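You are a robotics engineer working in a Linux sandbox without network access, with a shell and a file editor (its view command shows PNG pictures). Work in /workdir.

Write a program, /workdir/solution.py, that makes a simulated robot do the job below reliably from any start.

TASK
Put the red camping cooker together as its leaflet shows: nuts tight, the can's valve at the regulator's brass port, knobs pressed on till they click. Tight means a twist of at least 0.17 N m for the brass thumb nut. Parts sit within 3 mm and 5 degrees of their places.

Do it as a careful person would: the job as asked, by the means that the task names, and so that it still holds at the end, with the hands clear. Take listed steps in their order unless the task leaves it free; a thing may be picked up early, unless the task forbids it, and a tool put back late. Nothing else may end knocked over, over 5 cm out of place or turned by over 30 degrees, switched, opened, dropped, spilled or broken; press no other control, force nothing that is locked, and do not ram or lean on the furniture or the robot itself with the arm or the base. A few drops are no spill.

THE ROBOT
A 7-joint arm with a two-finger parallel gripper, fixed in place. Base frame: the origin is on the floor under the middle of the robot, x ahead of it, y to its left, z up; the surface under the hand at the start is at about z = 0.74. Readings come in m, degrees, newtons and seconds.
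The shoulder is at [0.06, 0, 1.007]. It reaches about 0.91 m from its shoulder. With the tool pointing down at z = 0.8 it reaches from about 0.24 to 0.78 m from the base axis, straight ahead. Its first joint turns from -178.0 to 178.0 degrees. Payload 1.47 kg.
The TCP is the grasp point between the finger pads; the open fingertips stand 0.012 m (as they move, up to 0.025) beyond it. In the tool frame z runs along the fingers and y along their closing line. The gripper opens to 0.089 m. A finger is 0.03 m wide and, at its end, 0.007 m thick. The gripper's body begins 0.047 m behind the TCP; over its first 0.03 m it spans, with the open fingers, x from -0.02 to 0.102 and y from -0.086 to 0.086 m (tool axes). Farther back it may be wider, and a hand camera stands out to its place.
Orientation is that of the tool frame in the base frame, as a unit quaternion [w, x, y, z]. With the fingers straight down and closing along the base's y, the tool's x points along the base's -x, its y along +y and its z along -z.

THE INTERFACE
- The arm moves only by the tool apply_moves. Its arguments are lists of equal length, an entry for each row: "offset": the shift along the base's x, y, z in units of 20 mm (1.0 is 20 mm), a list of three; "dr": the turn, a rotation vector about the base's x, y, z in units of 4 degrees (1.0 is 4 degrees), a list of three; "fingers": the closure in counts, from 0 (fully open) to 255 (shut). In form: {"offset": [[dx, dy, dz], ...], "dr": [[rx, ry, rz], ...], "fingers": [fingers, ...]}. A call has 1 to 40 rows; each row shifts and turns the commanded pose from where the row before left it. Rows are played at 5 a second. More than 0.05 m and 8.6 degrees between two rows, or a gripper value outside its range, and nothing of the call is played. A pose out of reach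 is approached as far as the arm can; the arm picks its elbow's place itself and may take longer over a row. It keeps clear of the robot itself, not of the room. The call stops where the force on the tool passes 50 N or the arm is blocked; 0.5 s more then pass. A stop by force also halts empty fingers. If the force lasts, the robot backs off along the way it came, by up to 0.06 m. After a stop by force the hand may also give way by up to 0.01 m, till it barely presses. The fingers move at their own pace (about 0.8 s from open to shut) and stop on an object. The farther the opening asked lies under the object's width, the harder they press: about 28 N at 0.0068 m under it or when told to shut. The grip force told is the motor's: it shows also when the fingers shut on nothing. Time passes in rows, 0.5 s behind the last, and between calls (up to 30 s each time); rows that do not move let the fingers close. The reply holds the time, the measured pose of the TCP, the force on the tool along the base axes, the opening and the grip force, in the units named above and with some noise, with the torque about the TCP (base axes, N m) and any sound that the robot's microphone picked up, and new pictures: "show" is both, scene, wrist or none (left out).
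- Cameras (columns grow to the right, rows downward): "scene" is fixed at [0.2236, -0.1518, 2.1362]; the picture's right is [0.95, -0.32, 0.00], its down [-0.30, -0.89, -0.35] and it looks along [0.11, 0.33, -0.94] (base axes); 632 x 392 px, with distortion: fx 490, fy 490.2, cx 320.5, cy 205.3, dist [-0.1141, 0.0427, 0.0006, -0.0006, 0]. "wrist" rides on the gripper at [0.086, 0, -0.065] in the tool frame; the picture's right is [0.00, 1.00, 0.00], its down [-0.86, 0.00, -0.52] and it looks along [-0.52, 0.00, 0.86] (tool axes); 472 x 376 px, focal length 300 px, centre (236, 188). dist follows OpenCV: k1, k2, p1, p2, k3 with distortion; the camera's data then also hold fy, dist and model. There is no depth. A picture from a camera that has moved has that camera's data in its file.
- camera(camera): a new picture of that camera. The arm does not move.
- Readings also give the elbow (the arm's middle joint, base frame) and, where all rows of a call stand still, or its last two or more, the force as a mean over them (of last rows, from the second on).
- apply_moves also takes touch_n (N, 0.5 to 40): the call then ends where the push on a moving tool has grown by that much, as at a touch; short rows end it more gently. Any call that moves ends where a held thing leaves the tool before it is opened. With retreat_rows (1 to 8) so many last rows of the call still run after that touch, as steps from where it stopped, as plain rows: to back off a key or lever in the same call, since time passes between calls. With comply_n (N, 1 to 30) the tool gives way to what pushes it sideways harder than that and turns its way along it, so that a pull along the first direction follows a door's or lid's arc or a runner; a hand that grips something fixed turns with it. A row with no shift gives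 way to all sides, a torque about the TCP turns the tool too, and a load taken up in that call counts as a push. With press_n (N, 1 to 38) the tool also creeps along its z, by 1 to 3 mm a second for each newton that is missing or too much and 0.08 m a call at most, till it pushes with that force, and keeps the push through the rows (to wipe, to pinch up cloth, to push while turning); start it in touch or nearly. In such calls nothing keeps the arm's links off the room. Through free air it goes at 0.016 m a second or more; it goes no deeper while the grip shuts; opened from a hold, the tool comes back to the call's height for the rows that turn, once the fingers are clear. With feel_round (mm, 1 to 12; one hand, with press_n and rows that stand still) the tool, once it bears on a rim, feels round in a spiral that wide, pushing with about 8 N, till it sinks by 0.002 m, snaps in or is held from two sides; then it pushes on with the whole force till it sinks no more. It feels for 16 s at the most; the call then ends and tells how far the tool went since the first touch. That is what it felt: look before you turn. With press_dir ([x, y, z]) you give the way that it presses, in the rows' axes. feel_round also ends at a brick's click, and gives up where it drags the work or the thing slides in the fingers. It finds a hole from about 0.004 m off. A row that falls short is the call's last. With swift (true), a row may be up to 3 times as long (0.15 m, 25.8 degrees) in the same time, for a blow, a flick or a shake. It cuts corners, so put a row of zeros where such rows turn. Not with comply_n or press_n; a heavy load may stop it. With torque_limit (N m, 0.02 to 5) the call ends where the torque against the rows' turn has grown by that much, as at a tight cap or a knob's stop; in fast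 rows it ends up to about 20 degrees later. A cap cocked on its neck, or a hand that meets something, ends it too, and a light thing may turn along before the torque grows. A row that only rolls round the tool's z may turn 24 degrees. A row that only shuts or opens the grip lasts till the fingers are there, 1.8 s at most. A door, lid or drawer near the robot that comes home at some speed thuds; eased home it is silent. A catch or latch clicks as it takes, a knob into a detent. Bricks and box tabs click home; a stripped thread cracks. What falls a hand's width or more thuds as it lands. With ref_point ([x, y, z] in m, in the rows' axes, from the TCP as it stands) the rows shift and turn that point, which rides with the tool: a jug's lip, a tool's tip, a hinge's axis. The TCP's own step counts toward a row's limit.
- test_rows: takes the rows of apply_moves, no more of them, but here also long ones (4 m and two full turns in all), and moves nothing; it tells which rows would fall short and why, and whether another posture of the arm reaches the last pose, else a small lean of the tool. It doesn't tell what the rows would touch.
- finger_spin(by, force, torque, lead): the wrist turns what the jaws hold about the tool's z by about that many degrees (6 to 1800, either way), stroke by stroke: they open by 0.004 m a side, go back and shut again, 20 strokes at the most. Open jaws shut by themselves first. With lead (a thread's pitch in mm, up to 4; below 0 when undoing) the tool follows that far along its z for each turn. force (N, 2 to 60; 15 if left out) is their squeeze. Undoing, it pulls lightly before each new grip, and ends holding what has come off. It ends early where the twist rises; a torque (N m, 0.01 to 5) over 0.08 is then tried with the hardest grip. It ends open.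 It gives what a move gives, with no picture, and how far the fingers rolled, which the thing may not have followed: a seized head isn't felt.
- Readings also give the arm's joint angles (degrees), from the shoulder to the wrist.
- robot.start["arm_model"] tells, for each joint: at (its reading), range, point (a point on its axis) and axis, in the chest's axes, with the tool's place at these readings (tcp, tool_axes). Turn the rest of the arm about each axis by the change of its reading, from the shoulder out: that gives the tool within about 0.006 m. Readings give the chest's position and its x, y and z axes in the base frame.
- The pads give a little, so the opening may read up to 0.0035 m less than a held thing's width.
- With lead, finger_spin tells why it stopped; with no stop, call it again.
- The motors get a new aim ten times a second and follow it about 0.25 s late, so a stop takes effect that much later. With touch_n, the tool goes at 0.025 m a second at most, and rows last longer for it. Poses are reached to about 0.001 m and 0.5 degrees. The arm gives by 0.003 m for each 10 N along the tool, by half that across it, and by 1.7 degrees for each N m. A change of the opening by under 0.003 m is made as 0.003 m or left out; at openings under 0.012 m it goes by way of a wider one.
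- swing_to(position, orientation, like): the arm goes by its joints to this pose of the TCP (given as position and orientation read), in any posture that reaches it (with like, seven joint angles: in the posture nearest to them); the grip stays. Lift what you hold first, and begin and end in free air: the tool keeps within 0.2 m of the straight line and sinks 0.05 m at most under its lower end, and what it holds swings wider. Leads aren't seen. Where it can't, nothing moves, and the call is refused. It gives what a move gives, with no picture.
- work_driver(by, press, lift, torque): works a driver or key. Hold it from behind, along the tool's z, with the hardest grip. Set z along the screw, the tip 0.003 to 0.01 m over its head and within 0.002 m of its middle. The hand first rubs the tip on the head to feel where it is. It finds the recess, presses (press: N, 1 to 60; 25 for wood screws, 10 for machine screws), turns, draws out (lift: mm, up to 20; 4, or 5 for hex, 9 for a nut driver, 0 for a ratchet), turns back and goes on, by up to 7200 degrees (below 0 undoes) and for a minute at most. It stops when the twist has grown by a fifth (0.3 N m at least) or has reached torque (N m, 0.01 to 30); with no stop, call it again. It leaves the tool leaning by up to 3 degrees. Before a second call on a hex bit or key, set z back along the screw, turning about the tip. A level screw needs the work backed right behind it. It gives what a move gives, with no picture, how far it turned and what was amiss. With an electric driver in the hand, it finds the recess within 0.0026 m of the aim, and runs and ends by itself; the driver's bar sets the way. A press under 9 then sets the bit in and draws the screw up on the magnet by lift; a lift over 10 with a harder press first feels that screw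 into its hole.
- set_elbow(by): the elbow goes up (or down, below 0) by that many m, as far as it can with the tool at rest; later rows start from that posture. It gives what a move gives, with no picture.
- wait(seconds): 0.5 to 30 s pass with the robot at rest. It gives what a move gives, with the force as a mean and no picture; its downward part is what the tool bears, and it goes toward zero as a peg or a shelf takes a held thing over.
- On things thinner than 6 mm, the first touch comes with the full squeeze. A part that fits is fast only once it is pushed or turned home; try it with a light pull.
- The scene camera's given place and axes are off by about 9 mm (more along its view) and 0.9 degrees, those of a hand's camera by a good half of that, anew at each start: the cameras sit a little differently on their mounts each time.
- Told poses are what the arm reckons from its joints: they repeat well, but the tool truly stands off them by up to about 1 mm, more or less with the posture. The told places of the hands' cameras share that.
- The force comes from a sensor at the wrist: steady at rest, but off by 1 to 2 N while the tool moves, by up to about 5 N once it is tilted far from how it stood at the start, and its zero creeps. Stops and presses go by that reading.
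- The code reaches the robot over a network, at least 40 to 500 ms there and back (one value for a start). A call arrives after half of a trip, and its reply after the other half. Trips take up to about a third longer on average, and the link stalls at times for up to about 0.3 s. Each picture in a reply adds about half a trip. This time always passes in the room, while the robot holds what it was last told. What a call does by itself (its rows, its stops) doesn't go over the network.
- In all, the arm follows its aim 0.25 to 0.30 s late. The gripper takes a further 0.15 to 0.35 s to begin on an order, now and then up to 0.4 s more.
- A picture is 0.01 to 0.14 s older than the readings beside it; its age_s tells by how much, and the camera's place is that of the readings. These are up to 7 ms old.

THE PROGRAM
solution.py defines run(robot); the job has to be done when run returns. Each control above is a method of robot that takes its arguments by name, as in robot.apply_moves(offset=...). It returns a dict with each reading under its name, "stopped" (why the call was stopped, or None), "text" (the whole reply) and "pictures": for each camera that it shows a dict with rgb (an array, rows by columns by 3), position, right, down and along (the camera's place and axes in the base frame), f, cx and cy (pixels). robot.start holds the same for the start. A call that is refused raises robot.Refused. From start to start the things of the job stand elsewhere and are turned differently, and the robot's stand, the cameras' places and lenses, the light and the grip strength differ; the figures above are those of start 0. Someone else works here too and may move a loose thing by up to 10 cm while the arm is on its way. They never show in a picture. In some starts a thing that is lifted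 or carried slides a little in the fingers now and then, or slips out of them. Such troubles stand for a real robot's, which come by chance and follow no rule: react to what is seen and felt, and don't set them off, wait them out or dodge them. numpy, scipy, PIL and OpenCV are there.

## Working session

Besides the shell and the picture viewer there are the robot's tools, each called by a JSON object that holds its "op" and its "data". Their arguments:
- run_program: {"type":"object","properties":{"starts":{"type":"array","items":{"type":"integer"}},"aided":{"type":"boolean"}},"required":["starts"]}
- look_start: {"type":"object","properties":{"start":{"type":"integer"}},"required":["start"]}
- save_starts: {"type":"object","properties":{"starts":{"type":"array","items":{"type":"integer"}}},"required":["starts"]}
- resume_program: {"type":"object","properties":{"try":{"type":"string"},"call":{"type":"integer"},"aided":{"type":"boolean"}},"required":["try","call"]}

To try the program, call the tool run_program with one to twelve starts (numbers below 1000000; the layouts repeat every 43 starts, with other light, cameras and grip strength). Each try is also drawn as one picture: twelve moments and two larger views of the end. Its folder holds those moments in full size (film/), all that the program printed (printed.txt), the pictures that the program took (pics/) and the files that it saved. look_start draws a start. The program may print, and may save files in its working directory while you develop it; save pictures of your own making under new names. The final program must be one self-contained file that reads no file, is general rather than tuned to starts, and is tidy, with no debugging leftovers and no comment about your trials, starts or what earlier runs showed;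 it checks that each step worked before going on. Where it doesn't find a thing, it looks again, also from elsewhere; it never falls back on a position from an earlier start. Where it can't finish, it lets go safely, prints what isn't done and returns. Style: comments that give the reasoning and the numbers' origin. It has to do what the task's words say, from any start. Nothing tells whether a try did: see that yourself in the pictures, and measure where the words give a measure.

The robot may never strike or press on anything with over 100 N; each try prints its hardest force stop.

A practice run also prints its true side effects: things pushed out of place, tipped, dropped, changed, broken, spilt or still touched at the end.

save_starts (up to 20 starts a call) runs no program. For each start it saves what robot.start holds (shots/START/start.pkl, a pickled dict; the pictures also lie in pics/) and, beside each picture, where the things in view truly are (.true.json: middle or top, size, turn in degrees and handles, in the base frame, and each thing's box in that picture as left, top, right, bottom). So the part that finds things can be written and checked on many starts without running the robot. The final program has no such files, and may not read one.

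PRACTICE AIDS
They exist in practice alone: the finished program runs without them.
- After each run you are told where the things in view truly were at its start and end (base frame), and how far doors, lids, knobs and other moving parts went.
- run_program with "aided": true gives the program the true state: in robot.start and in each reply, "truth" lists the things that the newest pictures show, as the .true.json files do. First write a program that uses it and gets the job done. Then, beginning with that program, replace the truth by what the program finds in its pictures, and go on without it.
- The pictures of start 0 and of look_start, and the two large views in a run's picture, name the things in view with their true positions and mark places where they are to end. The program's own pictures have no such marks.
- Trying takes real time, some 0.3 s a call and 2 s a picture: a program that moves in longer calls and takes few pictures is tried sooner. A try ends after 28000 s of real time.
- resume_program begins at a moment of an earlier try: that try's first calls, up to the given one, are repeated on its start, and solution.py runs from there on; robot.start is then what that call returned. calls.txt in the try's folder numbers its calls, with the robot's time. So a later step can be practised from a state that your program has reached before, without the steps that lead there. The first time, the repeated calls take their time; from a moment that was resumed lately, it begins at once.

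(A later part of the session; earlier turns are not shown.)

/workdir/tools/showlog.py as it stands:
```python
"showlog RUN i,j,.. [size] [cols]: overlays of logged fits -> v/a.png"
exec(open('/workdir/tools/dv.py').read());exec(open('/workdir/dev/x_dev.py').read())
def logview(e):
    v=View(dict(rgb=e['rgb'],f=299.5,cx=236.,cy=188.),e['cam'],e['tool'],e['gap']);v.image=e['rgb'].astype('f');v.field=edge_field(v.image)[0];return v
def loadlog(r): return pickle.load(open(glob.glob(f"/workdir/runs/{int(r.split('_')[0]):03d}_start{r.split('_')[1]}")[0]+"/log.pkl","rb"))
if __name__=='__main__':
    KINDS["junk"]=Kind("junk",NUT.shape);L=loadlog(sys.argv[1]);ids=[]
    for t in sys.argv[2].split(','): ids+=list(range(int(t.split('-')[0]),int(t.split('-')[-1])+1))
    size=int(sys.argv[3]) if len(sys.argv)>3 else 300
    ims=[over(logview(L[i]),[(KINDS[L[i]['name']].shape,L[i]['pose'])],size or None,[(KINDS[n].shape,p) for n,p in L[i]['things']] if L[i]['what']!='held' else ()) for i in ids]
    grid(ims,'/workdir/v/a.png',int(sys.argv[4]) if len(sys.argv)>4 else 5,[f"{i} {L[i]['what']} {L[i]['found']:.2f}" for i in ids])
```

```bash
cd /workdir && cat dev/p6_room.py dev/p7_search.py dev/x_dev.py
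```

```text
# ---------------------------------------------------------------- finding room to move

HOVER = 45.0                # from this far above a grip, the camera looks straight at the thing
AMPLE = 22.0                # room to spare on the way, over all errors of the survey
SWIVELS = (0, 30, -30)      # the elbow off to one side gets the wrist's roll past its limit
LEANS = (0, 10, -10, 20, -20, 30, -30, 40, -40, 50, -50)


def box_corners(boxes):
    return np.array([[box[i][0], box[j][1], box[k][2]]
                     for box in boxes for i, j, k in itertools.product((0, 1), repeat=3)])


def hull(gap, load):
    """Corners of the boxes round the hand and its load, in the tool frame."""
    corners = box_corners(hand_boxes(round(gap)))
    return np.vstack([corners, carry(load[1], box_corners([load[0].box]))]) if load else corners


def box_distance(boxes, points):
    """How far, up to 30 mm, the nearest of the points lies outside the boxes; below 0 inside."""
    p = points[((points > boxes[:, 0].min(0) - 30) & (points < boxes[:, 1].max(0) + 30)).all(1)]
    x, y, z = np.abs(p.T[:, None] - boxes.mean(1).T[..., None]) - np.ptp(boxes, axis=1).T[..., None] / 2
    return np.maximum(np.maximum(x, y), z).min(initial=30)


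def folded(azimuth, roll):
    """Joint angles that hold the tool upright, high and near the base, clear of everything."""
    return np.array([azimuth, -10, 0, 115, 0, 75, roll], float)


def steps(start, end, most):
    """Joint angles from after start up to end, no joint turning by more than its entry of most at a time."""
    return np.linspace(start, end, int(np.abs((end - start) / most).max()) + 2)[1:]


def wide(width):
    """The opening on the way down to a thing."""
    return min(OPEN, width + 13)


def loose(width):
    """The opening that lets a thing go; the fingers make no change under 3 mm, nor below 12 mm."""
    return min(OPEN, max(width + 5, 13))


@dataclass(eq=False)
class Grip:
    hand: np.ndarray        # the tool's pose in the frame of the thing
    width: float
    cost: float
    swivel: float = 0


@cache
def usual_grips(kind, leans):
    """Grips on an upright thing; the tool leans about the line on which the jaws close.

    A leaning finger takes the thing near its low corner, which keeps that corner off the table.
    """
    return [Grip(shift(hold.tips) @ shift(0, 0, 7 * abs(np.sin(np.radians(lean)))) @ turn("z", jaw) @ DOWN
                 @ turn("y", lean) @ shift(8 * np.clip(lean / 20, -1, 1), 0, -tip_depth(hold.width)),
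                 hold.width, (lean / 12) ** 2 + rank)
            for lean in leans for rank, hold in enumerate(kind.holds) for jaw in hold.jaws]


def slanted_grips(kind, poses):
    """Grips that turn a fallen thing from one pose to the other.

    In both the jaws close level and the fingers, 30 mm wide, point down and end 1 mm off the
    ground.  Within that they get the pinch as far onto their pads as they can: at their middle,
    or near either edge, which leaves room for a neighbour.
    """
    grips, grounds = [], [kind.ground(pose) + 1 for pose in poses]
    for hold, lean, which in itertools.product(kind.pinches, range(-180, 180, 6), (0, 1)):
        frame = shift(hold.tips) @ turn("y", -hold.lying) @ turn("z", hold.jaws[which]) @ DOWN @ turn("y", lean)
        tools = [pose @ frame for pose in poses]
        if all(tool[2, 2] < -0.25 and abs(tool[2, 1]) < 0.1 for tool in tools):
            for side in (span(8, 0.5), span(3, 0.5) + 12, span(3, 0.5) - 12):
                depth = np.min([(tool[2, 3] - ground + side * tool[2, 0] - 15 * abs(tool[2, 0])) / -tool[2, 2]
                                for tool, ground in zip(tools, grounds)], axis=0).clip(max=10)
                on_pad = np.minimum(depth, 16 - np.abs(side))
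                i = on_pad.argmax()
                if on_pad[i] > 0.5:
                    grips.append(Grip(frame @ shift(side[i], 0, depth[i] - tip_depth(hold.width)), hold.width,
                                      sum((lean_of(tool) / 25) ** 2 for tool in tools) + 6 / on_pad[i]))
    return grips


def pair(grips, take, put):
    """The cheapest of the grips that both finders allow, as each of them gives it, or None."""
    best, best_cost = None, np.inf
    for grip in sorted(grips, key=lambda g: g.cost):
        first = grip.cost < best_cost and take(grip)
        second = first and grip.cost + first.cost < best_cost and put(grip)
        if second and grip.cost + first.cost + second.cost < best_cost:
            best, best_cost = (first, second), grip.cost + first.cost + second.cost
    return best


class Room:
    """What stands where, and how near the robot comes to it."""

    def __init__(self, arm):
        self.arm = arm
        self.things = []
        self.table = None
        self.walls = np.zeros((0, 4))       # rows n with n . (x, y, z, 1) = distance from a wall

    def set_table(self, pose):
        """The table stands in a corner, 20 mm from the walls; all three far sides count as walls."""
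        self.table = pose
        sides = [(-1, 0, 0, TABLE_X + 20), (1, 0, 0, TABLE_X + 20), (0, -1, 0, TABLE_Y + 20)]
        self.walls = np.array(sides) @ inverse(pose)

    def cloud(self, without=None, near=None):
        """Surface points of the things; near a pose, only those that a hand there could reach."""
        points = np.vstack([np.zeros((0, 3))] + [carry(t.pose, t.kind.shape.skin)
                                                 for t in self.things if t is not without])
        if near is not None:
            away, up = np.linalg.norm(points[:, :2] - near[:2, 3], axis=1), points[:, 2] - near[2, 3]
            points = points[(up > -12) & (away < 110 + 3 * np.maximum(up, 0))]
        return points

    def clearance(self, joints, gap, cloud, load=None):
        """The least distance, up to 30 mm, of hand, forearm and load (a shape and its pose in the tool frame).

        Walls count as 5 mm nearer, being known less well than the things.  The pads' height over
        the table counts fourfold, since it is known best and they have to come close to it.
        """
        tools, pivots, _ = self.arm.forward(joints[None])
        tool, elbow, wrist = tools[0], pivots[0, 3], pivots[0, 5]
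        least = box_distance(hand_boxes(round(gap)), carry(inverse(tool), cloud))
        if load:
            shape, grip = load
            least = min(least, shape.distance(carry(inverse(tool @ grip), cloud)))
        corners = carry(tool, hull(gap, load))
        balls = np.vstack([carry(tool, [(0, 0, -190), (0, 0, -250)]), np.linspace(wrist, elbow, 5)])
        radii = np.array([55, 55, 90, 80, 70, 70, 80])
        high = cloud[cloud[:, 2] > balls[:, 2].min() - 120]
        least = min(least, (np.linalg.norm(high[:, None] - balls, axis=2) - radii).min(initial=30))
        for wall in self.walls:
            least = min(least, (corners @ wall[:3]).min() + wall[3] - 5,
                        (balls @ wall[:3] - radii).min() + wall[3] - 5)
        heights = corners[:, 2].reshape(-1, 8).min(1) - TABLE
        heights[[0, 4]] = 4 * heights[[0, 4]] + 3
        return min(least, heights.min(), (balls[:, 2] - radii).min() - TABLE)

    def masked(self, point, eye):
        """Whether the cooker stands between the eye and the point."""
        back = inverse(self.things[0].pose)
        return bool(COOKER.shape.hides(carry(back, [point]), carry(back, eye))[0])

    def grip_finder(self, thing, pose, taking):
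        """A function that gives the cheapest way to have a Grip on the thing at this pose, or None.

        It chooses among the thing's equal turns and the elbow's swivels.  Costs grow as joint
        limits and obstacles come near, and the arm must also reach the pose HOVER higher.
        """
        kind, others = thing.kind, self.cloud(thing, pose)

        @cache
        def cheapest(grip):
            checks = [(loose(grip.width), others)]
            if taking:
                checks = [(wide(grip.width), others), (grip.width, others),
                          (wide(grip.width), carry(pose, kind.shape.skin))]
            hands, options = np.array(kind.alike) @ grip.hand, []
            # What is round and lies may also be taken with the jaws tilted, by up to 37 degrees.
            hands = hands[[tool[2, 2] < -0.25 and abs(tool[2, 1]) < 0.6 for tool in pose @ hands]]
            tilts = np.degrees(np.arcsin((pose @ hands)[:, 2, 1]))
            for swivel in SWIVELS if len(hands) else ():
                joints, margin = self.arm.solve(np.vstack([pose @ hands, raised(pose, HOVER) @ hands]), swivel)
                margin = np.minimum(margin[:len(hands)], margin[len(hands):])
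                options += [(12 / (margin[i] + 3) + abs(swivel) / 30 + (tilts[i] / 20) ** 2
                             + abs(joints[i, 6]) / 500, i, swivel, joints[i])
                            for i in np.flatnonzero(margin > 0)]
            best, seen = None, set()
            for cost, i, swivel, joints in sorted(options, key=lambda option: option[0]):
                if (best and cost + 0.3 > best.cost) or i in seen:
                    continue
                seen.add(i)
                least = min(self.clearance(joints, gap, cloud) for gap, cloud in checks)
                cost += max(0, 10 / max(least, 1e-3) - 2.5)
                if taking:
                    cost += 2 * self.masked(carry(pose @ hands[i], (0, 0, tip_depth(grip.width))),
                                            (pose @ hands[i] @ MOUNT)[:3, 3])
                cost += 3 * any(np.allclose(hands[i], hand) for hand in thing.tried)
                if least > 0.7 and (best is None or cost < best.cost):
                    best = Grip(hands[i], grip.width, cost, swivel)
            return best
        return cheapest

    def stopovers(self, thing, rest=np.eye(4)):
        """Poses on the table, in easy reach, that leave the most room round the thing when it rests so."""
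        radius = thing.kind.shape.radius
        grid = np.array([(x, y, 0) for x in span(TABLE_X, 20) for y in span(TABLE_Y, 20)])
        spots = carry(self.table, grid)
        free = np.minimum(cKDTree(self.cloud(thing)[:, :2]).query(spots[:, :2])[0],
                          ((TABLE_X, TABLE_Y) - np.abs(grid[:, :2])).min(1) - 20) - radius
        merit = np.minimum(free, 70) - 0.3 * np.maximum(np.abs(np.hypot(spots[:, 0], spots[:, 1]) - 520) - 100, 0)
        merit = np.where(free > 8, merit - 0.01 * np.linalg.norm(spots - thing.pose[:3, 3], axis=1), -np.inf)
        for _ in range(4):
            if merit.max() == -np.inf:
                return
            spot = spots[merit.argmax()]
            merit[np.linalg.norm(spots - spot, axis=1) < 100] = -np.inf
            for yaw in (0,) if thing.kind.is_round(rest) else (-90, 90, 0, 180):
                yield upright(*spot, heading(spot) + yaw) @ rest

    def way(self, thing, seat):
        """Grips to take the thing and to put it, and the stopover to put it at first, if one is needed."""
        kind, now = thing.kind, thing.kind.resting(thing.pose)
        upright_grips = usual_grips(kind, LEANS) if now[2, 2] > 0.9 else []
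        if upright_grips:
            # A nut is spun about the tool's own axis.
            grips, ends = usual_grips(kind, (0,)) if kind is NUT else upright_grips, [seat]
        else:
            # One grip turns a fallen thing by a right angle, so upside down it takes two.  A pan
            # arm would hardly stay standing on its thin foot, so it goes straight to its seat if it can.
            then = kind.lying(kind.falls[0]) if now[2, 2] < -0.5 else np.eye(4)
            grips, ends = slanted_grips(kind, (now, then)), [seat] * (kind is PAN_ARM) + list(self.stopovers(thing, then))
        take, puts = self.grip_finder(thing, thing.pose, True), [self.grip_finder(thing, end, False) for end in ends]
        for end, put in zip(ends, puts):
            found = pair(grips, take, put)
            if found:
                return *found, None if end is seat else end
        # It is very near, very far, hemmed in or points the wrong way, so it is first laid elsewhere as it is.
        for carrying in (upright_grips, slanted_grips(kind, (now, now))):
            for spot in self.stopovers(thing, now):
                found = pair(carrying, take, self.grip_finder(thing, spot, False))
                again = self.grip_finder(thing, spot, True)
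                if found and any(pair(grips, again, put) for put in puts[:5]):
                    return *found, spot
        raise Stuck(f"there is no room to take the {kind.name} and put it in its place")

    def climb(self, joints, room, corners):
        """A way up from these joint angles to 300 mm, as (height of hand and load over the table, joints).

        Where straight up is tight or out of reach, the hand sidesteps and straightens as it rises.
        """
        tool, way = self.arm.forward(joints[None])[0][0], []
        while True:
            way.append((carry(tool, corners)[:, 2].min() - TABLE, joints))
            if way[-1][0] > 300:
                return way
            straighter = tool @ screw((0, 0, 0, *8 * np.cross((0, 0, -1), tool[2, :3])))
            tools = [shift(x, y, 15) @ t for t in (tool, straighter) for x in (0, -11, 11) for y in (0, -11, 11)]
            options, margins = self.arm.solve(tools, joints[2])
            merits = []
            for q, margin in zip(options, margins):
                merits.append(min(room(q), AMPLE) + 3 * min(margin, 0) - 0.05 * len(merits))
                if merits[-1] > AMPLE - 1:
                    break
            best = np.argmax(merits)
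            if margins[best] < -8 or room(options[best]) < min(1, room(joints) - 0.5):
                return way
            tool, joints = tools[best], options[best]

    def route(self, goal, swivel, held=None, load=None):
        """Joint angles to swing through on the way to the goal: up, across as low as is clear, and down.

        The least height, 75 mm, passes over any loose part, also one that has been moved unseen.
        """
        arm, cloud, corners = self.arm, self.cloud(held), hull(self.arm.gap, load)
        room = partial(self.clearance, gap=arm.gap, cloud=cloud, load=load)

        def clear(stops, need):
            return all(room(q) > need for a, b in zip(stops, stops[1:]) for q in steps(a, b, (2, 2, 3, 3, 6, 6, 12)))

        def pruned(stops):
            if len(stops) < 3 or clear([stops[0], stops[-1]], min(AMPLE, *map(room, stops)) - 1):
                return [stops[0], stops[-1]]
            return pruned(stops[:len(stops) // 2 + 1]) + pruned(stops[len(stops) // 2:])

        joints, margin = arm.solve([goal], swivel)
        if margin[0] < -5 or room(joints[0]) < 0:
            raise NoWay("a pose is out of reach or there is no room at it")
        climbs = [self.climb(q, room, corners) for q in (arm.joints, joints[0])]
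        for need, drawn_in, height in itertools.product((AMPLE - 2, 6), (False, True), (75, 110, 150, 220, 300)):
            up, down = ([q for _, q in way[:1 + sum(h < height for h, _ in way)]] for way in climbs)
            across = [folded(q[0] + 0.8 * q[2], q[6]) for q in (up[-1], down[-1]) if drawn_in]
            if clear([up[-1], *across, down[-1]], need):
                stops = pruned(up) + across + pruned(down)[::-1]
                # A swing may stray only 0.2 m from the straight line, so wide ones are split.
                return [q for a, b in zip(stops, stops[1:]) if np.abs(b - a).max() > 1
                        for q in steps(a, b, (55,) + (360,) * 6)]
        raise NoWay("there is no clear way for the arm")


# ---------------------------------------------------------------- searching

class Plan:
    """The views' edges laid on level planes and averaged: a plan of the place, height by height.

    An edge that truly lies at a plane's height falls on the same spot from every view, while
    edges at other heights smear out.
    """
    CELL = 1.5

    def __init__(self, views, frame, half_x, half_y, hiders=()):
        self.views, self.size = views, (int(2 * half_x / self.CELL), int(2 * half_y / self.CELL))
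        self.corner = frame @ shift(-half_x, -half_y, 0)
        self.masks, self.levels = [], {}
        for view in views:
            mask = np.zeros(view.image.shape[:2], np.uint8)
            mask[3:-3, 3:-3] = 1
            clouds = [carry(t.pose, t.kind.shape.points) for t in hiders]
            if view.tool is not None:
                clouds += [carry(view.tool, box_corners([box])) for box in hand_boxes(round(view.gap))[[0, 1, 4, 5]]]
            for cloud in clouds:
                cv2.fillConvexPoly(mask, cv2.convexHull(view.project(cloud).clip(-9e3, 9e3).astype(np.int32)), 0)
            self.masks.append(cv2.erode(mask, np.ones((5, 5))))

    def flatten(self, z, layer):
        """The mean over the views of layer(view, warp), where warp lays a picture on the height z."""
        total, count = 0.0, np.float32(0.5)
        for view, mask in zip(self.views, self.masks):
            to_camera = (inverse(view.pose) @ self.corner @ shift(0, 0, z))[:3, [0, 1, 3]]
            lens = np.array([[view.f, 0, view.centre[0]], [0, view.f, view.centre[1]], [0, 0, 1]])
            warp = partial(cv2.warpPerspective, M=lens @ to_camera * (self.CELL, self.CELL, 1), dsize=self.size,
                           flags=cv2.INTER_LINEAR | cv2.WARP_INVERSE_MAP)
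            seen = warp(mask)[..., None]
            total, count = total + seen * layer(view, warp), count + seen
        return total / count

    def level(self, z):
        if z not in self.levels:
            self.levels[z] = self.flatten(z, lambda view, warp: edge_field(warp(view.image), view.floor)[0])
        return self.levels[z]

    def candidates(self, kind, rest, count, yaws=None, taken=()):
        """The likeliest poses of a thing that rests so, off the places of the things in taken.

        Big things are sought on a coarser plan, so that steps of 4 degrees do for all sizes.
        """
        points, tangents = kind.shape.edges(carry(inverse(rest), (0, 0, 5000)))
        points, tangents = carry(rest, points), tangents @ rest[:3, :3].T
        flat = np.flatnonzero(np.abs(tangents[:, 2]) < 0.3)
        flat = flat[np.linspace(0, len(flat) - 1, min(len(flat), 90)).astype(int)]
        points, tangents = points[flat], tangents[flat]
        radius = np.hypot(points[:, 0], points[:, 1]).max()
        coarser = int(max(1, radius / 25 / self.CELL + 0.5))
        cell, rim = coarser * self.CELL, int(radius / coarser / self.CELL) + 2
        heights, width, height = 4 * np.round(points[:, 2] / 4), self.size[0] // coarser, self.size[1] // coarser
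        fields = {z: np.pad(cv2.resize(self.level(z)[:height * coarser, :width * coarser], (width, height),
                                       interpolation=cv2.INTER_AREA).transpose(2, 0, 1),
                            ((0, 0), (rim, rim), (rim, rim))) for z in set(heights)}
        if yaws is None:
            yaws = [0] if kind.is_round(rest) else range(0, 360, 4)
        best, best_yaw = np.full((height, width), -1, np.float32), np.zeros((height, width))
        for yaw in yaws:
            score = np.zeros_like(best)
            cells = np.round(carry(turn("z", yaw), points) / cell).astype(int) + rim
            angles = 2 * (np.arctan2(tangents[:, 1], tangents[:, 0]) + np.radians(yaw + 90))
            for (x, y, _), angle, z in zip(cells, angles, heights):
                for channel, share in zip(fields[z], (np.cos(angle), np.sin(angle))):
                    score = cv2.scaleAdd(channel[y:y + height, x:x + width], share, score)
            best_yaw[score > best] = yaw
            best = np.maximum(best, score)
        paint = self.flatten(np.median(heights), lambda view, warp: warp(np.float32(view.painted(kind.colour)))[..., None])
        best *= np.minimum(1, 0.3 + 8 * cv2.blur(cv2.resize(paint, (width, height)), (2 * rim - 3,) * 2))
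        for thing in taken:
            outline = carry(inverse(self.corner) @ thing.pose, thing.kind.shape.points)[:, :2] / cell
            outline = cv2.convexHull(outline.round().astype(np.int32))
            cv2.fillConvexPoly(best, outline, -1)
            cv2.polylines(best, [outline], True, -1, int(14 / cell) + 1)    # no part is narrower than this
        poses = []
        for _ in range(count):
            y, x = np.unravel_index(best.argmax(), best.shape)
            place = np.array([x, y]) * cell + (cell - self.CELL) / 2
            poses.append(self.corner @ upright(*place, 0, best_yaw[y, x]) @ rest)
            cv2.circle(best, (int(x), int(y)), max(4, rim // 4), -1, -1)
        return poses, cell


def tint(views, kind, pose, blockers=()):
    """The share of a thing's surface in sight that has its colour."""
    skin = kind.shape.skin[len(kind.shape.points):]
    skin, hits = skin[::len(skin) // 150 + 1], []
    for view in views if kind.colour != "any" else ():
        facing = carry(pose, skin[~kind.shape.hides(skin, carry(inverse(pose), view.pose[:3, 3]))])
        u, v = view.project(facing[view.shows(facing, blockers)]).round().astype(int).T
        hits.extend(view.painted(kind.colour)[v, u])
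    return float(np.mean(hits)) if hits else 1.0


def sighting(plan, kind, rest, known, yaws=None):
    """The best fit of a thing that rests so, and its merit from 0 to 1: its edges, if its colour is there."""
    poses, cell = plan.candidates(kind, rest, 5, yaws, known)
    found = []
    for pose in poses:
        blockers = hiding(known, pose)
        pose, edges = sharpen(plan.views, kind, pose, 1.5 * cell, blockers)
        # Only small marks tell the plate's quarter turns apart, and the regulator's half turns.
        if kind is DRIP_PLATE:
            turns = [pose, pose @ turn("z", 90)]
            pose = max(turns, key=lambda p: sweep(plan.views, stud_holes_shape(), [p], blockers)[0])
        elif kind is REGULATOR and lean_of(pose) < 1:
            turned = sharpen(plan.views, kind, pose @ turn("z", 180), 3, blockers)
            pose, edges = max((pose, edges), turned, key=lambda f: f[1])
        found.append((pose, edges * min(1, 0.3 + 7 * tint(plan.views, kind, pose, blockers))))
    return max(found, key=lambda f: f[1])


def askew(pose):
    """Poses of a pan arm that has tipped in its own plane, as it does in a socket; the given one comes in the middle."""
    return np.array([pose @ shift(PAN_ARM.middle + (x, 0, z)) @ turn("y", a) @ shift(-PAN_ARM.middle)
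                     for a in span(56, 4) for x in span(10, 2) for z in span(12, 2)])


def bored(views, pose, blockers):
    """Above 0 if the views show a knob's dark bore where this pose has it, below 0 if they show a plain face."""
    rings = [carry(pose, [(r * np.cos(a), r * np.sin(a), z) for r in (1, 6) for a in range(6)]) for z in span(2, 1)]
    merit = 0.0
    for view in views:
        eye = carry(inverse(pose), view.pose[:3, 3])
        if eye[2] < -0.35 * np.linalg.norm(eye) and view.shows(rings[2], blockers).all():
            light = np.median(sample(view.image, view.project(rings)).sum(2).reshape(-1, 2, 6), axis=2)
            merit += 0.7 - (light[:, 0] / light[:, 1]).min()
    return merit


def on_print(views, pose, blockers):
    """Slide the leaflet along its foot onto its print, since its pale ends hardly show against the wall.

    The two upper rows of drawings are 400 mm wide and lie 15 mm right of its middle.  Also gives
    how dense the edges are there: about 0.5 on the print, under 0.1 on a bare wall.
    """
    xs = span(600, 5)
    spots = carry(pose @ PAGE, list(itertools.product(xs, range(100, 260, 5), [0])))
    ink = np.max([view.shows(spots, blockers) * np.linalg.norm(sample(view.field, view.project(spots)[None])[0], axis=1)
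                  for view in views], axis=0)
    ink = np.convolve(ink.reshape(len(xs), -1).mean(1), np.full(80, 1 / 80), "same")
    return pose @ shift(xs[ink.argmax()] - 15, 0, 0), ink.max()


def hiding(things, pose):
    """Shapes and poses of those things that stand near enough to hide something at this pose."""
    return [(t.kind.shape, t.pose) for t in things
            if np.linalg.norm(t.pose[:3, 3] - pose[:3, 3]) < 110 + 1.3 * t.kind.shape.radius]


def aim(eye, target, roll=0.0):
    """The tool pose that has the camera at eye look at target; at roll 0 it is on the hand's far side."""
    along = (target - eye) / np.linalg.norm(target - eye)
    right = np.cross(along, turn("z", heading(eye) + roll)[:3, 0])
    right /= np.linalg.norm(right)
    camera = shift(eye)
    camera[:3, :3] = np.array([right, np.cross(along, right), along]).T
    return camera @ inverse(MOUNT)


def reddest_spot(view):
    """Where, within the arm's reach, the view shows the most red at about the cooker's height."""
    spots = view.on_level(np.argwhere(view.painted("red"))[:, ::-1], TABLE + 60)
    spots = spots[np.hypot(spots[:, 0], spots[:, 1]) < 900]
    spots = spots[::len(spots) // 600 + 1]
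    if len(spots) < 20:
        return None
    near = np.linalg.norm(spots[:, None] - spots, axis=2) < 150
    return spots[near[near.sum(1).argmax()]].mean(0)


# ---- development only
import pickle, time
np.set_printoptions(precision=1, suppress=True, linewidth=200)
LOG, JOB, TRUTH = [], [], [[]]
def say(*a):
    with open('notes.txt', 'a') as f: print(*a, file=f)
KINDS = {k.name: k for k in (COOKER, BURNER, DRIP_PLATE, NUT, FLAME_RING, BURNER_TOP, GUARD, PAN_ARM, REGULATOR, CAN, COVER, ORANGE, BLUE, BLACK, LEAFLET, RACK, CAN_REST)}
MID = {COOKER: (0, 0, 44.5), BURNER: (0, 0, 27.1), DRIP_PLATE: (0, 0, 8.5), NUT: (0, 0, 11), FLAME_RING: (0, 0, 9.6), BURNER_TOP: (0, 0, 8.5), GUARD: (0, 0, 14), PAN_ARM: (-15.5, 0, 22),
       REGULATOR: (0, 2, 27), CAN: (0, 0, CAN_R), COVER: (0, 0, 13), ORANGE: (0, 0, 8.5), BLUE: (0, 0, 12), BLACK: (0, 0, 10)}
def vs_truth(kind, pose):
    c = [t for t in TRUTH[0] if t['name'] == kind.name]
    if not c or kind not in MID: return ''
    m = carry(pose, MID[kind]); t = min(c, key=lambda t: np.linalg.norm(1000 * np.array(t['centre']) - m))
    return f"T{1000 * np.array(t['centre']) - m} tilt{t.get('tilt')}/{lean_of(pose):.0f}" + ('' if kind.alike is ROUND else f" yaw{wrap(t['yaw'] - heading(pose[:3, 0]), 180):.0f}")
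def note(what, *a):
    if what == "job":
        JOB.append(a[0]); robot = a[0].robot; cam = robot.camera
        def camera(**k):
            r = cam(**k); TRUTH[0] = r.get('truth') or []; return r
        try: robot.camera = camera
        except Exception as e: say('no spy', e)
        return
    if what == "heard" and not a[0]: return
    if what == "views":
        pickle.dump(dict(views=[(v.image.clip(0, 255).astype('u1'), v.pose, v.tool, v.gap, v.f) for v in a[0]], table=JOB[0].room.table, cooker=JOB[0].cooker.pose, truth=TRUTH[0]), open('views.pkl', 'wb')); return
    if what == "arm in hand":
        f, v = a
        if f.held.kind is not PAN_ARM: return
        what, a = "held", (f.held, v.tool @ f.grip, 0, [v], ())
    if what == "grip":
        f = a[0]; v = f.arm.look(); what, a = "held", (f.held, v.tool @ f.grip, 0, [v], ())
    if what == "DROPPED":
        f, th = a; v = f.arm.look(); LOG.append(dict(what='drop', name=th.kind.name, before=th.pose, pose=th.pose, found=0, rgb=v.image.clip(0, 255).astype('u1'), cam=v.pose, tool=v.tool, gap=v.gap, truth=TRUTH[0], things=[]))
        a = (th.kind.name, th.pose[:3, 3], vs_truth(th.kind, th.pose)); save_log()
    t = f"t={JOB[0].arm.reply['t']:.0f}" if JOB else ''
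    if what == "end": say(t, 'cpu', time.process_time()); save_log()
    elif what in ("found", "inspected"): say(f"  {what} {a[0].name} {a[1][:3, 3]} m={a[2]:.2f}", vs_truth(a[0], a[1]), *a[3:])
    elif what in ("refit", "held"):
        thing, pose, found, views, blockers = a[:5]
        d = np.r_[pose[:3, 3] - thing.pose[:3, 3], unscrew(pose @ inverse(thing.pose))[3:]]
        say(f"  [{len(LOG)}] {t} {what} {thing.kind.name} d={d} f={found:.2f} gap={JOB[0].arm.gap:.1f}", vs_truth(thing.kind, pose), *(f'{x:.2f}' if np.isscalar(x) else x for x in a[5:]))
        v = views[-1]
        LOG.append(dict(what=what, name=thing.kind.name, before=thing.pose.copy(), pose=pose.copy(), found=found, rgb=v.image.clip(0, 255).astype('u1'), cam=v.pose, tool=v.tool, gap=v.gap, truth=TRUTH[0],
                        things=[(t.kind.name, t.pose.copy()) for t in JOB[0].room.things if t is not thing]))
    else:
        say(" ", t, what, *(f'{x:.2f}' if isinstance(x, float) else x for x in a))
def save_log():
    pickle.dump(LOG, open("log.pkl", "wb"))
```

```bash
cd /workdir && ls runs | tail -8 && python3 tools/showlog.py 41_61 29,31,33 0 3 && grep -nE '\[(2[6-9]|3[0-5])\]' runs/041_start61/notes.txt | cut -c1-200
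```

```text
039_start56
039_start59
040_start59
041_start52
041_start55
041_start59
041_start61
041_start63
71:  [26] t=391 refit brass thumb nut d=[-0.1 -0.1 -0.2  0.   0.  -0. ] f=0.76 gap=37.2 T[-1.1 -0.1  0.6] tilt0/0
72:  [27] t=393 held brass thumb nut d=[ 0.  -0.1  0.  -0.1 -0.   0. ] f=0.00 gap=24.8 T[-1.2 -0.   0.6] tilt0/0
80:  [29] t=431 refit brass thumb nut d=[-5.8 -5.8 -0.  -0.  -0.   0. ] f=0.00 gap=37.2 T[7.7 7.4 0. ] tilt0/0
84:  [30] t=480 refit brass thumb nut d=[-0.1 -0.1 -0.  -0.   0.  -0. ] f=0.64 gap=88.4 T[-0.4  0.2  0. ] tilt0/0
86:  [31] t=491 refit brass thumb nut d=[-5.1 -5.5 -0.1 -0.   0.  -0. ] f=0.21 gap=36.8 T[4.6 5.7 0.1] tilt0/0
90:  [32] t=543 refit brass thumb nut d=[ 0.1 -0.1 -0.  -0.   0.   0. ] f=0.63 gap=88.8 T[-0.4  0.1  0. ] tilt0/0
92:  [33] t=554 refit brass thumb nut d=[-5.  -5.4 -0.1 -0.   0.  -0. ] f=0.21 gap=37.6 T[4.7 5.4 0.1] tilt0/0
96:  [34] t=606 refit brass thumb nut d=[ 0.1 -0.2 -0.  -0.   0.  -0. ] f=0.52 gap=88.8 T[-0.5  0.2  0. ] tilt0/0
98:  [35] t=618 refit brass thumb nut d=[-4.6 -5.2 -0.1 -0.   0.   0. ] f=0.50 gap=37.6 T[4.2 5.4 0.1] tilt0/0
```

View /workdir/v/a.png

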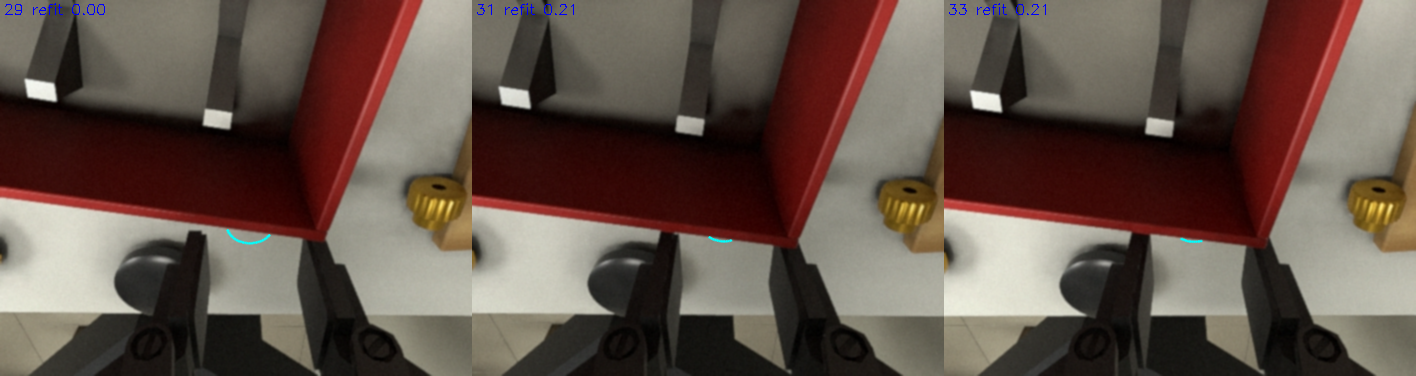

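```bash
cd /workdir && grep -h inspected runs/0{37,39,41}_start*/notes.txt | cut -c1-140 | awk '{print}' | sort -t= -k2 | head -50; cat tools/sub.py
```

```text
  inspected brass thumb nut [ 376.1 -289.8  762. ] m=0.35 T[-0.1 -0.2  1. ] tilt90/180 2
  inspected orange spark button [731.1 221.7 751. ] m=0.47  3
  inspected burner body [615.6 229.2 755.5] m=0.47 T[ 0.5  0.7 -1.5] tilt76/75 4
  inspected burner body [492.9 504.6 755.5] m=0.51 T[-0.1  0.3 -1.5] tilt76/75 3
  inspected burner body [396.5 483.3 755.5] m=0.53 T[ 0.1  0.1 -1.5] tilt76/75 4
  inspected burner body [499.4 506.2 755.5] m=0.53 T[-0.   0.6 -1.5] tilt76/75 3
  inspected brass thumb nut [ 386.6 -288.1  752.2] m=0.54 T[ 0.2 -0.2 -0.2] tilt90/90 4
  inspected brass flame ring [268.1 268.6 740. ] m=0.54 T[-0.1  0.4 -0.6] tilt0/0 4
  inspected brass thumb nut [ 333.4 -137.8  752.2] m=0.54 T[-0.2 -0.1  0.8] tilt90/90 4
  inspected burner body [395.8 481.2 755.5] m=0.55 T[-0.  -0.1 -1.5] tilt76/75 4
  inspected burner body [510.2 136.3 755.5] m=0.56 T[-0.6 -0.  -1.5] tilt76/75 4
  inspected burner body [582.7 165.9 755.5] m=0.57 T[ 0.5  0.1 -1.5] tilt76/75 4
  inspected burner body [320.3 581.9 755.5] m=0.58 T[ 1.1  0.3 -1.5] tilt76/75 4
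  inspected brass thumb nut [504.1 152.2 752.2] m=0.60 T[ 0.3 -0.5 -0.2] tilt90/90 4
  inspected brass thumb nut [495.7 131.5 752.2] m=0.60 T[ 0.7 -0.7 -0.2] tilt90/90 4
  inspected black gas knob [ 410.2 -315.3  756.7] m=0.60 T[ 0.8  0.3 -0.7] tilt90/90 4
  inspected brass thumb nut [508.8 131.1 752.2] m=0.61 T[ 0.1  0.3 -0.2] tilt90/90 4
  inspected brass thumb nut [408.1 119.1 752.2] m=0.61 T[ 0.3  0.4 -0.2] tilt90/90 4
  inspected brass thumb nut [402.7 152.  752.2] m=0.61 T[ 0.9 -0.6 -0.2] tilt90/90 4
  inspected blue lock knob [ 390.7 -243.5  753.2] m=0.62  4
  inspected blue lock knob [709.1  67.9 753.2] m=0.62  4
  inspected brass thumb nut [409.9 151.6 752.2] m=0.62 T[ 0.   0.2 -0.2] tilt90/90 4
  inspected brass thumb nut [509.  151.2 752.2] m=0.62 T[ 0.1  0.2 -0.2] tilt90/90 4
  inspected brass thumb nut [410.3 134.7 752.2] m=0.62 T[ 0.1  0.8 -0.2] tilt90/90 4
  inspected burner body [413.8 339.9 755.5] m=0.62 T[ 0.3  0.5 -1.5] tilt76/75 3
  inspected brass thumb nut [410.6 116.2 752.2] m=0.62 T[ 0.4 -0.6 -0.2] tilt90/90 4
  inspected burner body [364.  628.7 755.5] m=0.62 T[ 0.9 -0.  -1.5] tilt76/75 4
  inspected brass thumb nut [239.1 423.3 752.2] m=0.63 T[ 0.6  0.5 -0.2] tilt90/90 4
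  inspected burner body [317.6 578.7 755.5] m=0.63 T[ 0.6 -0.1 -1.5] tilt76/75 4
  inspected brass thumb nut [216.1 331.4 752.2] m=0.63 T[ 0.7  0.9 -0.2] tilt90/90 4
  inspected black burner top [399.8 147.9 768. ] m=0.63 T[-0.1  0.3 -0. ] tilt90/90 4
  inspected brass thumb nut [318.3 246.  740. ] m=0.64 T[-0.3 -0.   0. ] tilt0/0 4
  inspected brass thumb nut [228.9 420.3 746.9] m=0.64 T[0.8 0.9 0.3] tilt67/64 4
  inspected brass thumb nut [218.7 430.2 752.2] m=0.65 T[ 0.5  0.8 -0.2] tilt90/90 4
  inspected brass thumb nut [368.  238.1 752.2] m=0.65 T[ 0.8  0.  -0.2] tilt90/90 4
  inspected black gas knob [ 400.1 -329.5  756.7] m=0.65 T[ 0.9 -0.5 -0.7] tilt90/90 4
  inspected black gas knob [ 339.2 -402.6  756.7] m=0.65 T[-0.9 -1.7 -0.7] tilt90/90 4
  inspected black gas knob [401.1  87.7 740. ] m=0.65 T[-1.1  0.3  0. ] tilt0/0 4
  inspected orange spark button [ 363.3 -480.4  751. ] m=0.66 T[ 0.1 -1.1 -1. ] tilt90/90 3
  inspected burner body [316.8 628.3 755.5] m=0.66 T[ 1.6  0.3 -1.5] tilt76/75 4
  inspected burner body [415.1 468.5 740. ] m=0.66 T[-0.1  0.5 -0.1] tilt0/0 4
  inspected brass thumb nut [318.3 246.  740. ] m=0.66 T[-0.3 -0.   0. ] tilt0/0 4
  inspected burner body [414.7 470.1 740. ] m=0.66 T[-0.7 -0.1 -0.1] tilt0/0 4
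  inspected burner body [208.2 678.4 794.3] m=0.67 T[-0.2 -0.4 -0.2] tilt180/180 4
  inspected burner body [208.4 678.5 794.3] m=0.67 T[-0.4 -0.5 -0.2] tilt180/180 4
  inspected brass thumb nut [318.5 245.9 740. ] m=0.67 T[-0.5  0.1  0. ] tilt0/0 4
  inspected burner body [585.4 140.5 740. ] m=0.68 T[ 0.6 -0.5 -0.1] tilt0/0 4
  inspected burner body [564.  238.8 740. ] m=0.68 T[-0.   0.2 -0.1] tilt0/0 4
  inspected blue lock knob [358.8 227.5 753.2] m=0.69  4
  inspected brass thumb nut [406.2 142.6 762. ] m=0.69  4
def sub(p,a,b):
    p='/workdir/dev/'+p;s=open(p).read();assert s.count(a)==1,(p,a,s.count(a));open(p,'w').write(s.replace(a,b))
def between(p,a,b,new):
    "replace from a up to (not including) b"
    p='/workdir/dev/'+p;s=open(p).read();assert s.count(a)==1,(p,a,s.count(a));i=s.index(a);j=s.index(b,i+1) if b else len(s);open(p,'w').write(s[:i]+new+s[j:])
```

```bash
cd /workdir && grep -hE "found .* m=0\.[1-4]" runs/0{35,37,39,41}_start*/notes.txt | cut -c1-140 | sort -t= -k2 | tail -60; grep -h "refit black pan arm" -A0 runs/0{37,39}_start*/notes.txt | grep -oE "f=[0-9.]+" | sort | uniq -c | head -30
```

```text
  found orange spark button [786.  110.2 740. ] m=0.11 
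  found brass thumb nut [618.9  -3.3 740. ] m=0.12 T[-230.9  148.3   -0. ] tilt0/0
  found brass flame ring [325.1 608.3 759.2] m=0.13 T[ 119.9 -167.3   29.4] tilt0/180
  found black burner top [398.4 571.2 768. ] m=0.14 T[ 123.2 -137.7   32. ] tilt93/90
  found burner body [317.9 606.8 755.5] m=0.14 T[187.9 303.5  -1.5] tilt76/75
  found orange spark button [ 284.1 -193.   740. ] m=0.15 
  found gas regulator [540.8 -50.4 758. ] m=0.16 T[-311.9  287.1 -743. ] tilt90/90
  found brass thumb nut [449.  119.5 740. ] m=0.16 T[3.  8.5 0. ] tilt180/0
  found black pan arm [ 465.4 -296.3  752. ] m=0.17 T[-22.9 -47.4  -0. ] tilt0/0
  found brass thumb nut [302.6 277.7 740. ] m=0.18 T[ -98.6 -251.7 -693. ] tilt67/0
  found brass thumb nut [ 342.6 -132.6  752.2] m=0.19 T[-0.2 20.6 -1.2] tilt0/90
  found brass thumb nut [615.3 -63.1 740. ] m=0.19 T[-214.3  184.1    0. ] tilt0/0
  found brass thumb nut [ 348.6 -132.7  752.2] m=0.20 T[-3.7 20.9 -1.2] tilt0/90
  found black pan arm [ 446.  -293.4  742. ] m=0.21 T[ -4.6 -71.5  32. ] tilt0/90
  found burner body [869.3 328.  755.5] m=0.21 T[-359.1  549.1   -1.5] tilt76/75
  found brass thumb nut [614.4 -65.4 740. ] m=0.22 T[-213.4  186.4   -0. ] tilt0/0
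  found burner body [874.1 337.1 755.5] m=0.22 T[-363.2  541.2   -1.5] tilt76/75
  found gas regulator [470.2  -2.1 753. ] m=0.23 T[-1137.1  -346.8  -740. ] tilt90/90
  found black pan arm [305.  504.6 740. ] m=0.24 T[ 107.9 -104.9   79. ] tilt0/0
  found pan arm holder [641.8 156.9 740. ] m=0.27 
  found black pan arm [573.4 209.5 742. ] m=0.28 T[ 38.9 -28.   32. ] tilt0/90
  found black pan arm [320.2  89.2 742. ] m=0.28 T[180.2 -54.7  33. ] tilt14/90
  found black pan arm [ 191.5 -362.   742. ] m=0.30 T[116.7  36.7  32. ] tilt0/90
  found black pan arm [400.8 -76.  742. ] m=0.32 T[  20.5 -121.2   33. ] tilt14/90
  found black pan arm [400.4 -65.5 742. ] m=0.32 T[  61.5 -131.1   31. ] tilt8/90
  found brass thumb nut [395.9 168.3 752.2] m=0.32 T[-3.1  0.6 -0.2] tilt90/90
  found pan arm holder [136.2 367.1 740. ] m=0.33 
  found black pan arm [436.8 -60.6 752. ] m=0.33 T[107.9  97.2   1. ] tilt15/0
  found black pan arm [464.9 -44.5 752. ] m=0.33 T[112.1 103.7   0. ] tilt0/0
  found black pan arm [409.9   1.4 742. ] m=0.33 T[125.5  57.1  32. ] tilt0/90
  found black pan arm [468.8  -9.5 742. ] m=0.33 T[151.7 153.   25. ] tilt66/90
  found black pan arm [374.5  36.6 742. ] m=0.33 T[167.   71.5  21. ] tilt51/90
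  found black pan arm [491.7 -77.2 742. ] m=0.34 T[122.  149.6  33. ] tilt12/90
  found black pan arm [493.1 -78.2 742. ] m=0.34 T[149.4 175.7  31. ] tilt8/90
  found black pan arm [307.2 103.  742. ] m=0.34 T[163.3  -7.7  31. ] tilt8/90
  found black pan arm [393.5  18.6 742. ] m=0.36 T[127.4  84.8  21. ] tilt51/90
  found slim butane can [ 595.9 -369.1  746. ] m=0.37 T[ 0.1 -0.9 -0.4] tilt90/0 yaw1
  found black pan arm [138.9 345.5 742. ] m=0.37 T[148.7 125.4  20. ] tilt0/90
  found black pan arm [ 192.3 -287.6  742. ] m=0.37 T[149.8  93.   32. ] tilt0/90
  found black pan arm [574.8  72.6 742. ] m=0.38 T[19.5 -6.5 30. ] tilt111/90
  found brass thumb nut [533.1 180.5 740. ] m=0.39 T[-1.1  3.5  1. ] tilt65/0
  found black pan arm [ 462.6 -105.6  742. ] m=0.41 T[-31.7 -52.5  32. ] tilt0/90
  found black pan arm [ 191.4 -391.9  742. ] m=0.41 T[159.7  37.4  21. ] tilt51/90
  found brass thumb nut [532.6 180.9 740. ] m=0.42 T[-0.6  3.1  1. ] tilt65/0
  found blue lock knob [655.5  42.  740. ] m=0.44 
  found black pan arm [622. 111. 742.] m=0.44 T[  0.7 -21.1  30. ] tilt111/90
  found gas regulator [ 264.1 -217.5  740. ] m=0.44 T[-1.6  3.5 -0. ] tilt0/0
  found gas regulator [623.7 -20.7 757. ] m=0.44 T[1.2 1.6 0. ] tilt81/90
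  found black burner top [322.7 607.5 768. ] m=0.45 T[ 116.4 -159.4   30. ] tilt0/90
  found gas regulator [555.3   8.7 740. ] m=0.47 T[ 0.3 -0.6  0. ] tilt0/0
  found black burner top [391.4 127.2 740. ] m=0.47 T[ 1.6 -6.2 -0.5] tilt180/0
  found brass thumb nut [532.7 180.8 740. ] m=0.47 T[-0.7  3.2  1. ] tilt65/0
  found burner body [283.8 627.9 755.5] m=0.48 T[-0.  -0.2 -1.5] tilt76/75
  found gas regulator [531.4  25.4 740. ] m=0.48 T[-0.7  1.1  0. ] tilt0/0
  found blue lock knob [ 405.4 -438.5  740. ] m=0.49 T[ 5.6 -5.5 -0. ] tilt0/0
  found brass thumb nut [375.9 165.2 752.2] m=0.49 T[-0.2  0.6 -0.2] tilt90/90
  found black pan arm [531.2 -45.7 742. ] m=0.49 T[86.1 81.  30. ] tilt111/90
      1 f=0.23
      1 f=0.24
      1 f=0.26
      1 f=0.32
      1 f=0.38
      1 f=0.49
      1 f=0.53
      2 f=0.54
      1 f=0.56
      1 f=0.58
      1 f=0.59
      1 f=0.60
      1 f=0.61
      1 f=0.62
      3 f=0.66
      1 f=0.67
      4 f=0.68
      3 f=0.69
      4 f=0.70
      1 f=0.71
      4 f=0.72
      7 f=0.73
      5 f=0.74
      7 f=0.75
      8 f=0.76
      4 f=0.77
      5 f=0.78
      5 f=0.79
      8 f=0.80
     14 f=0.81
```

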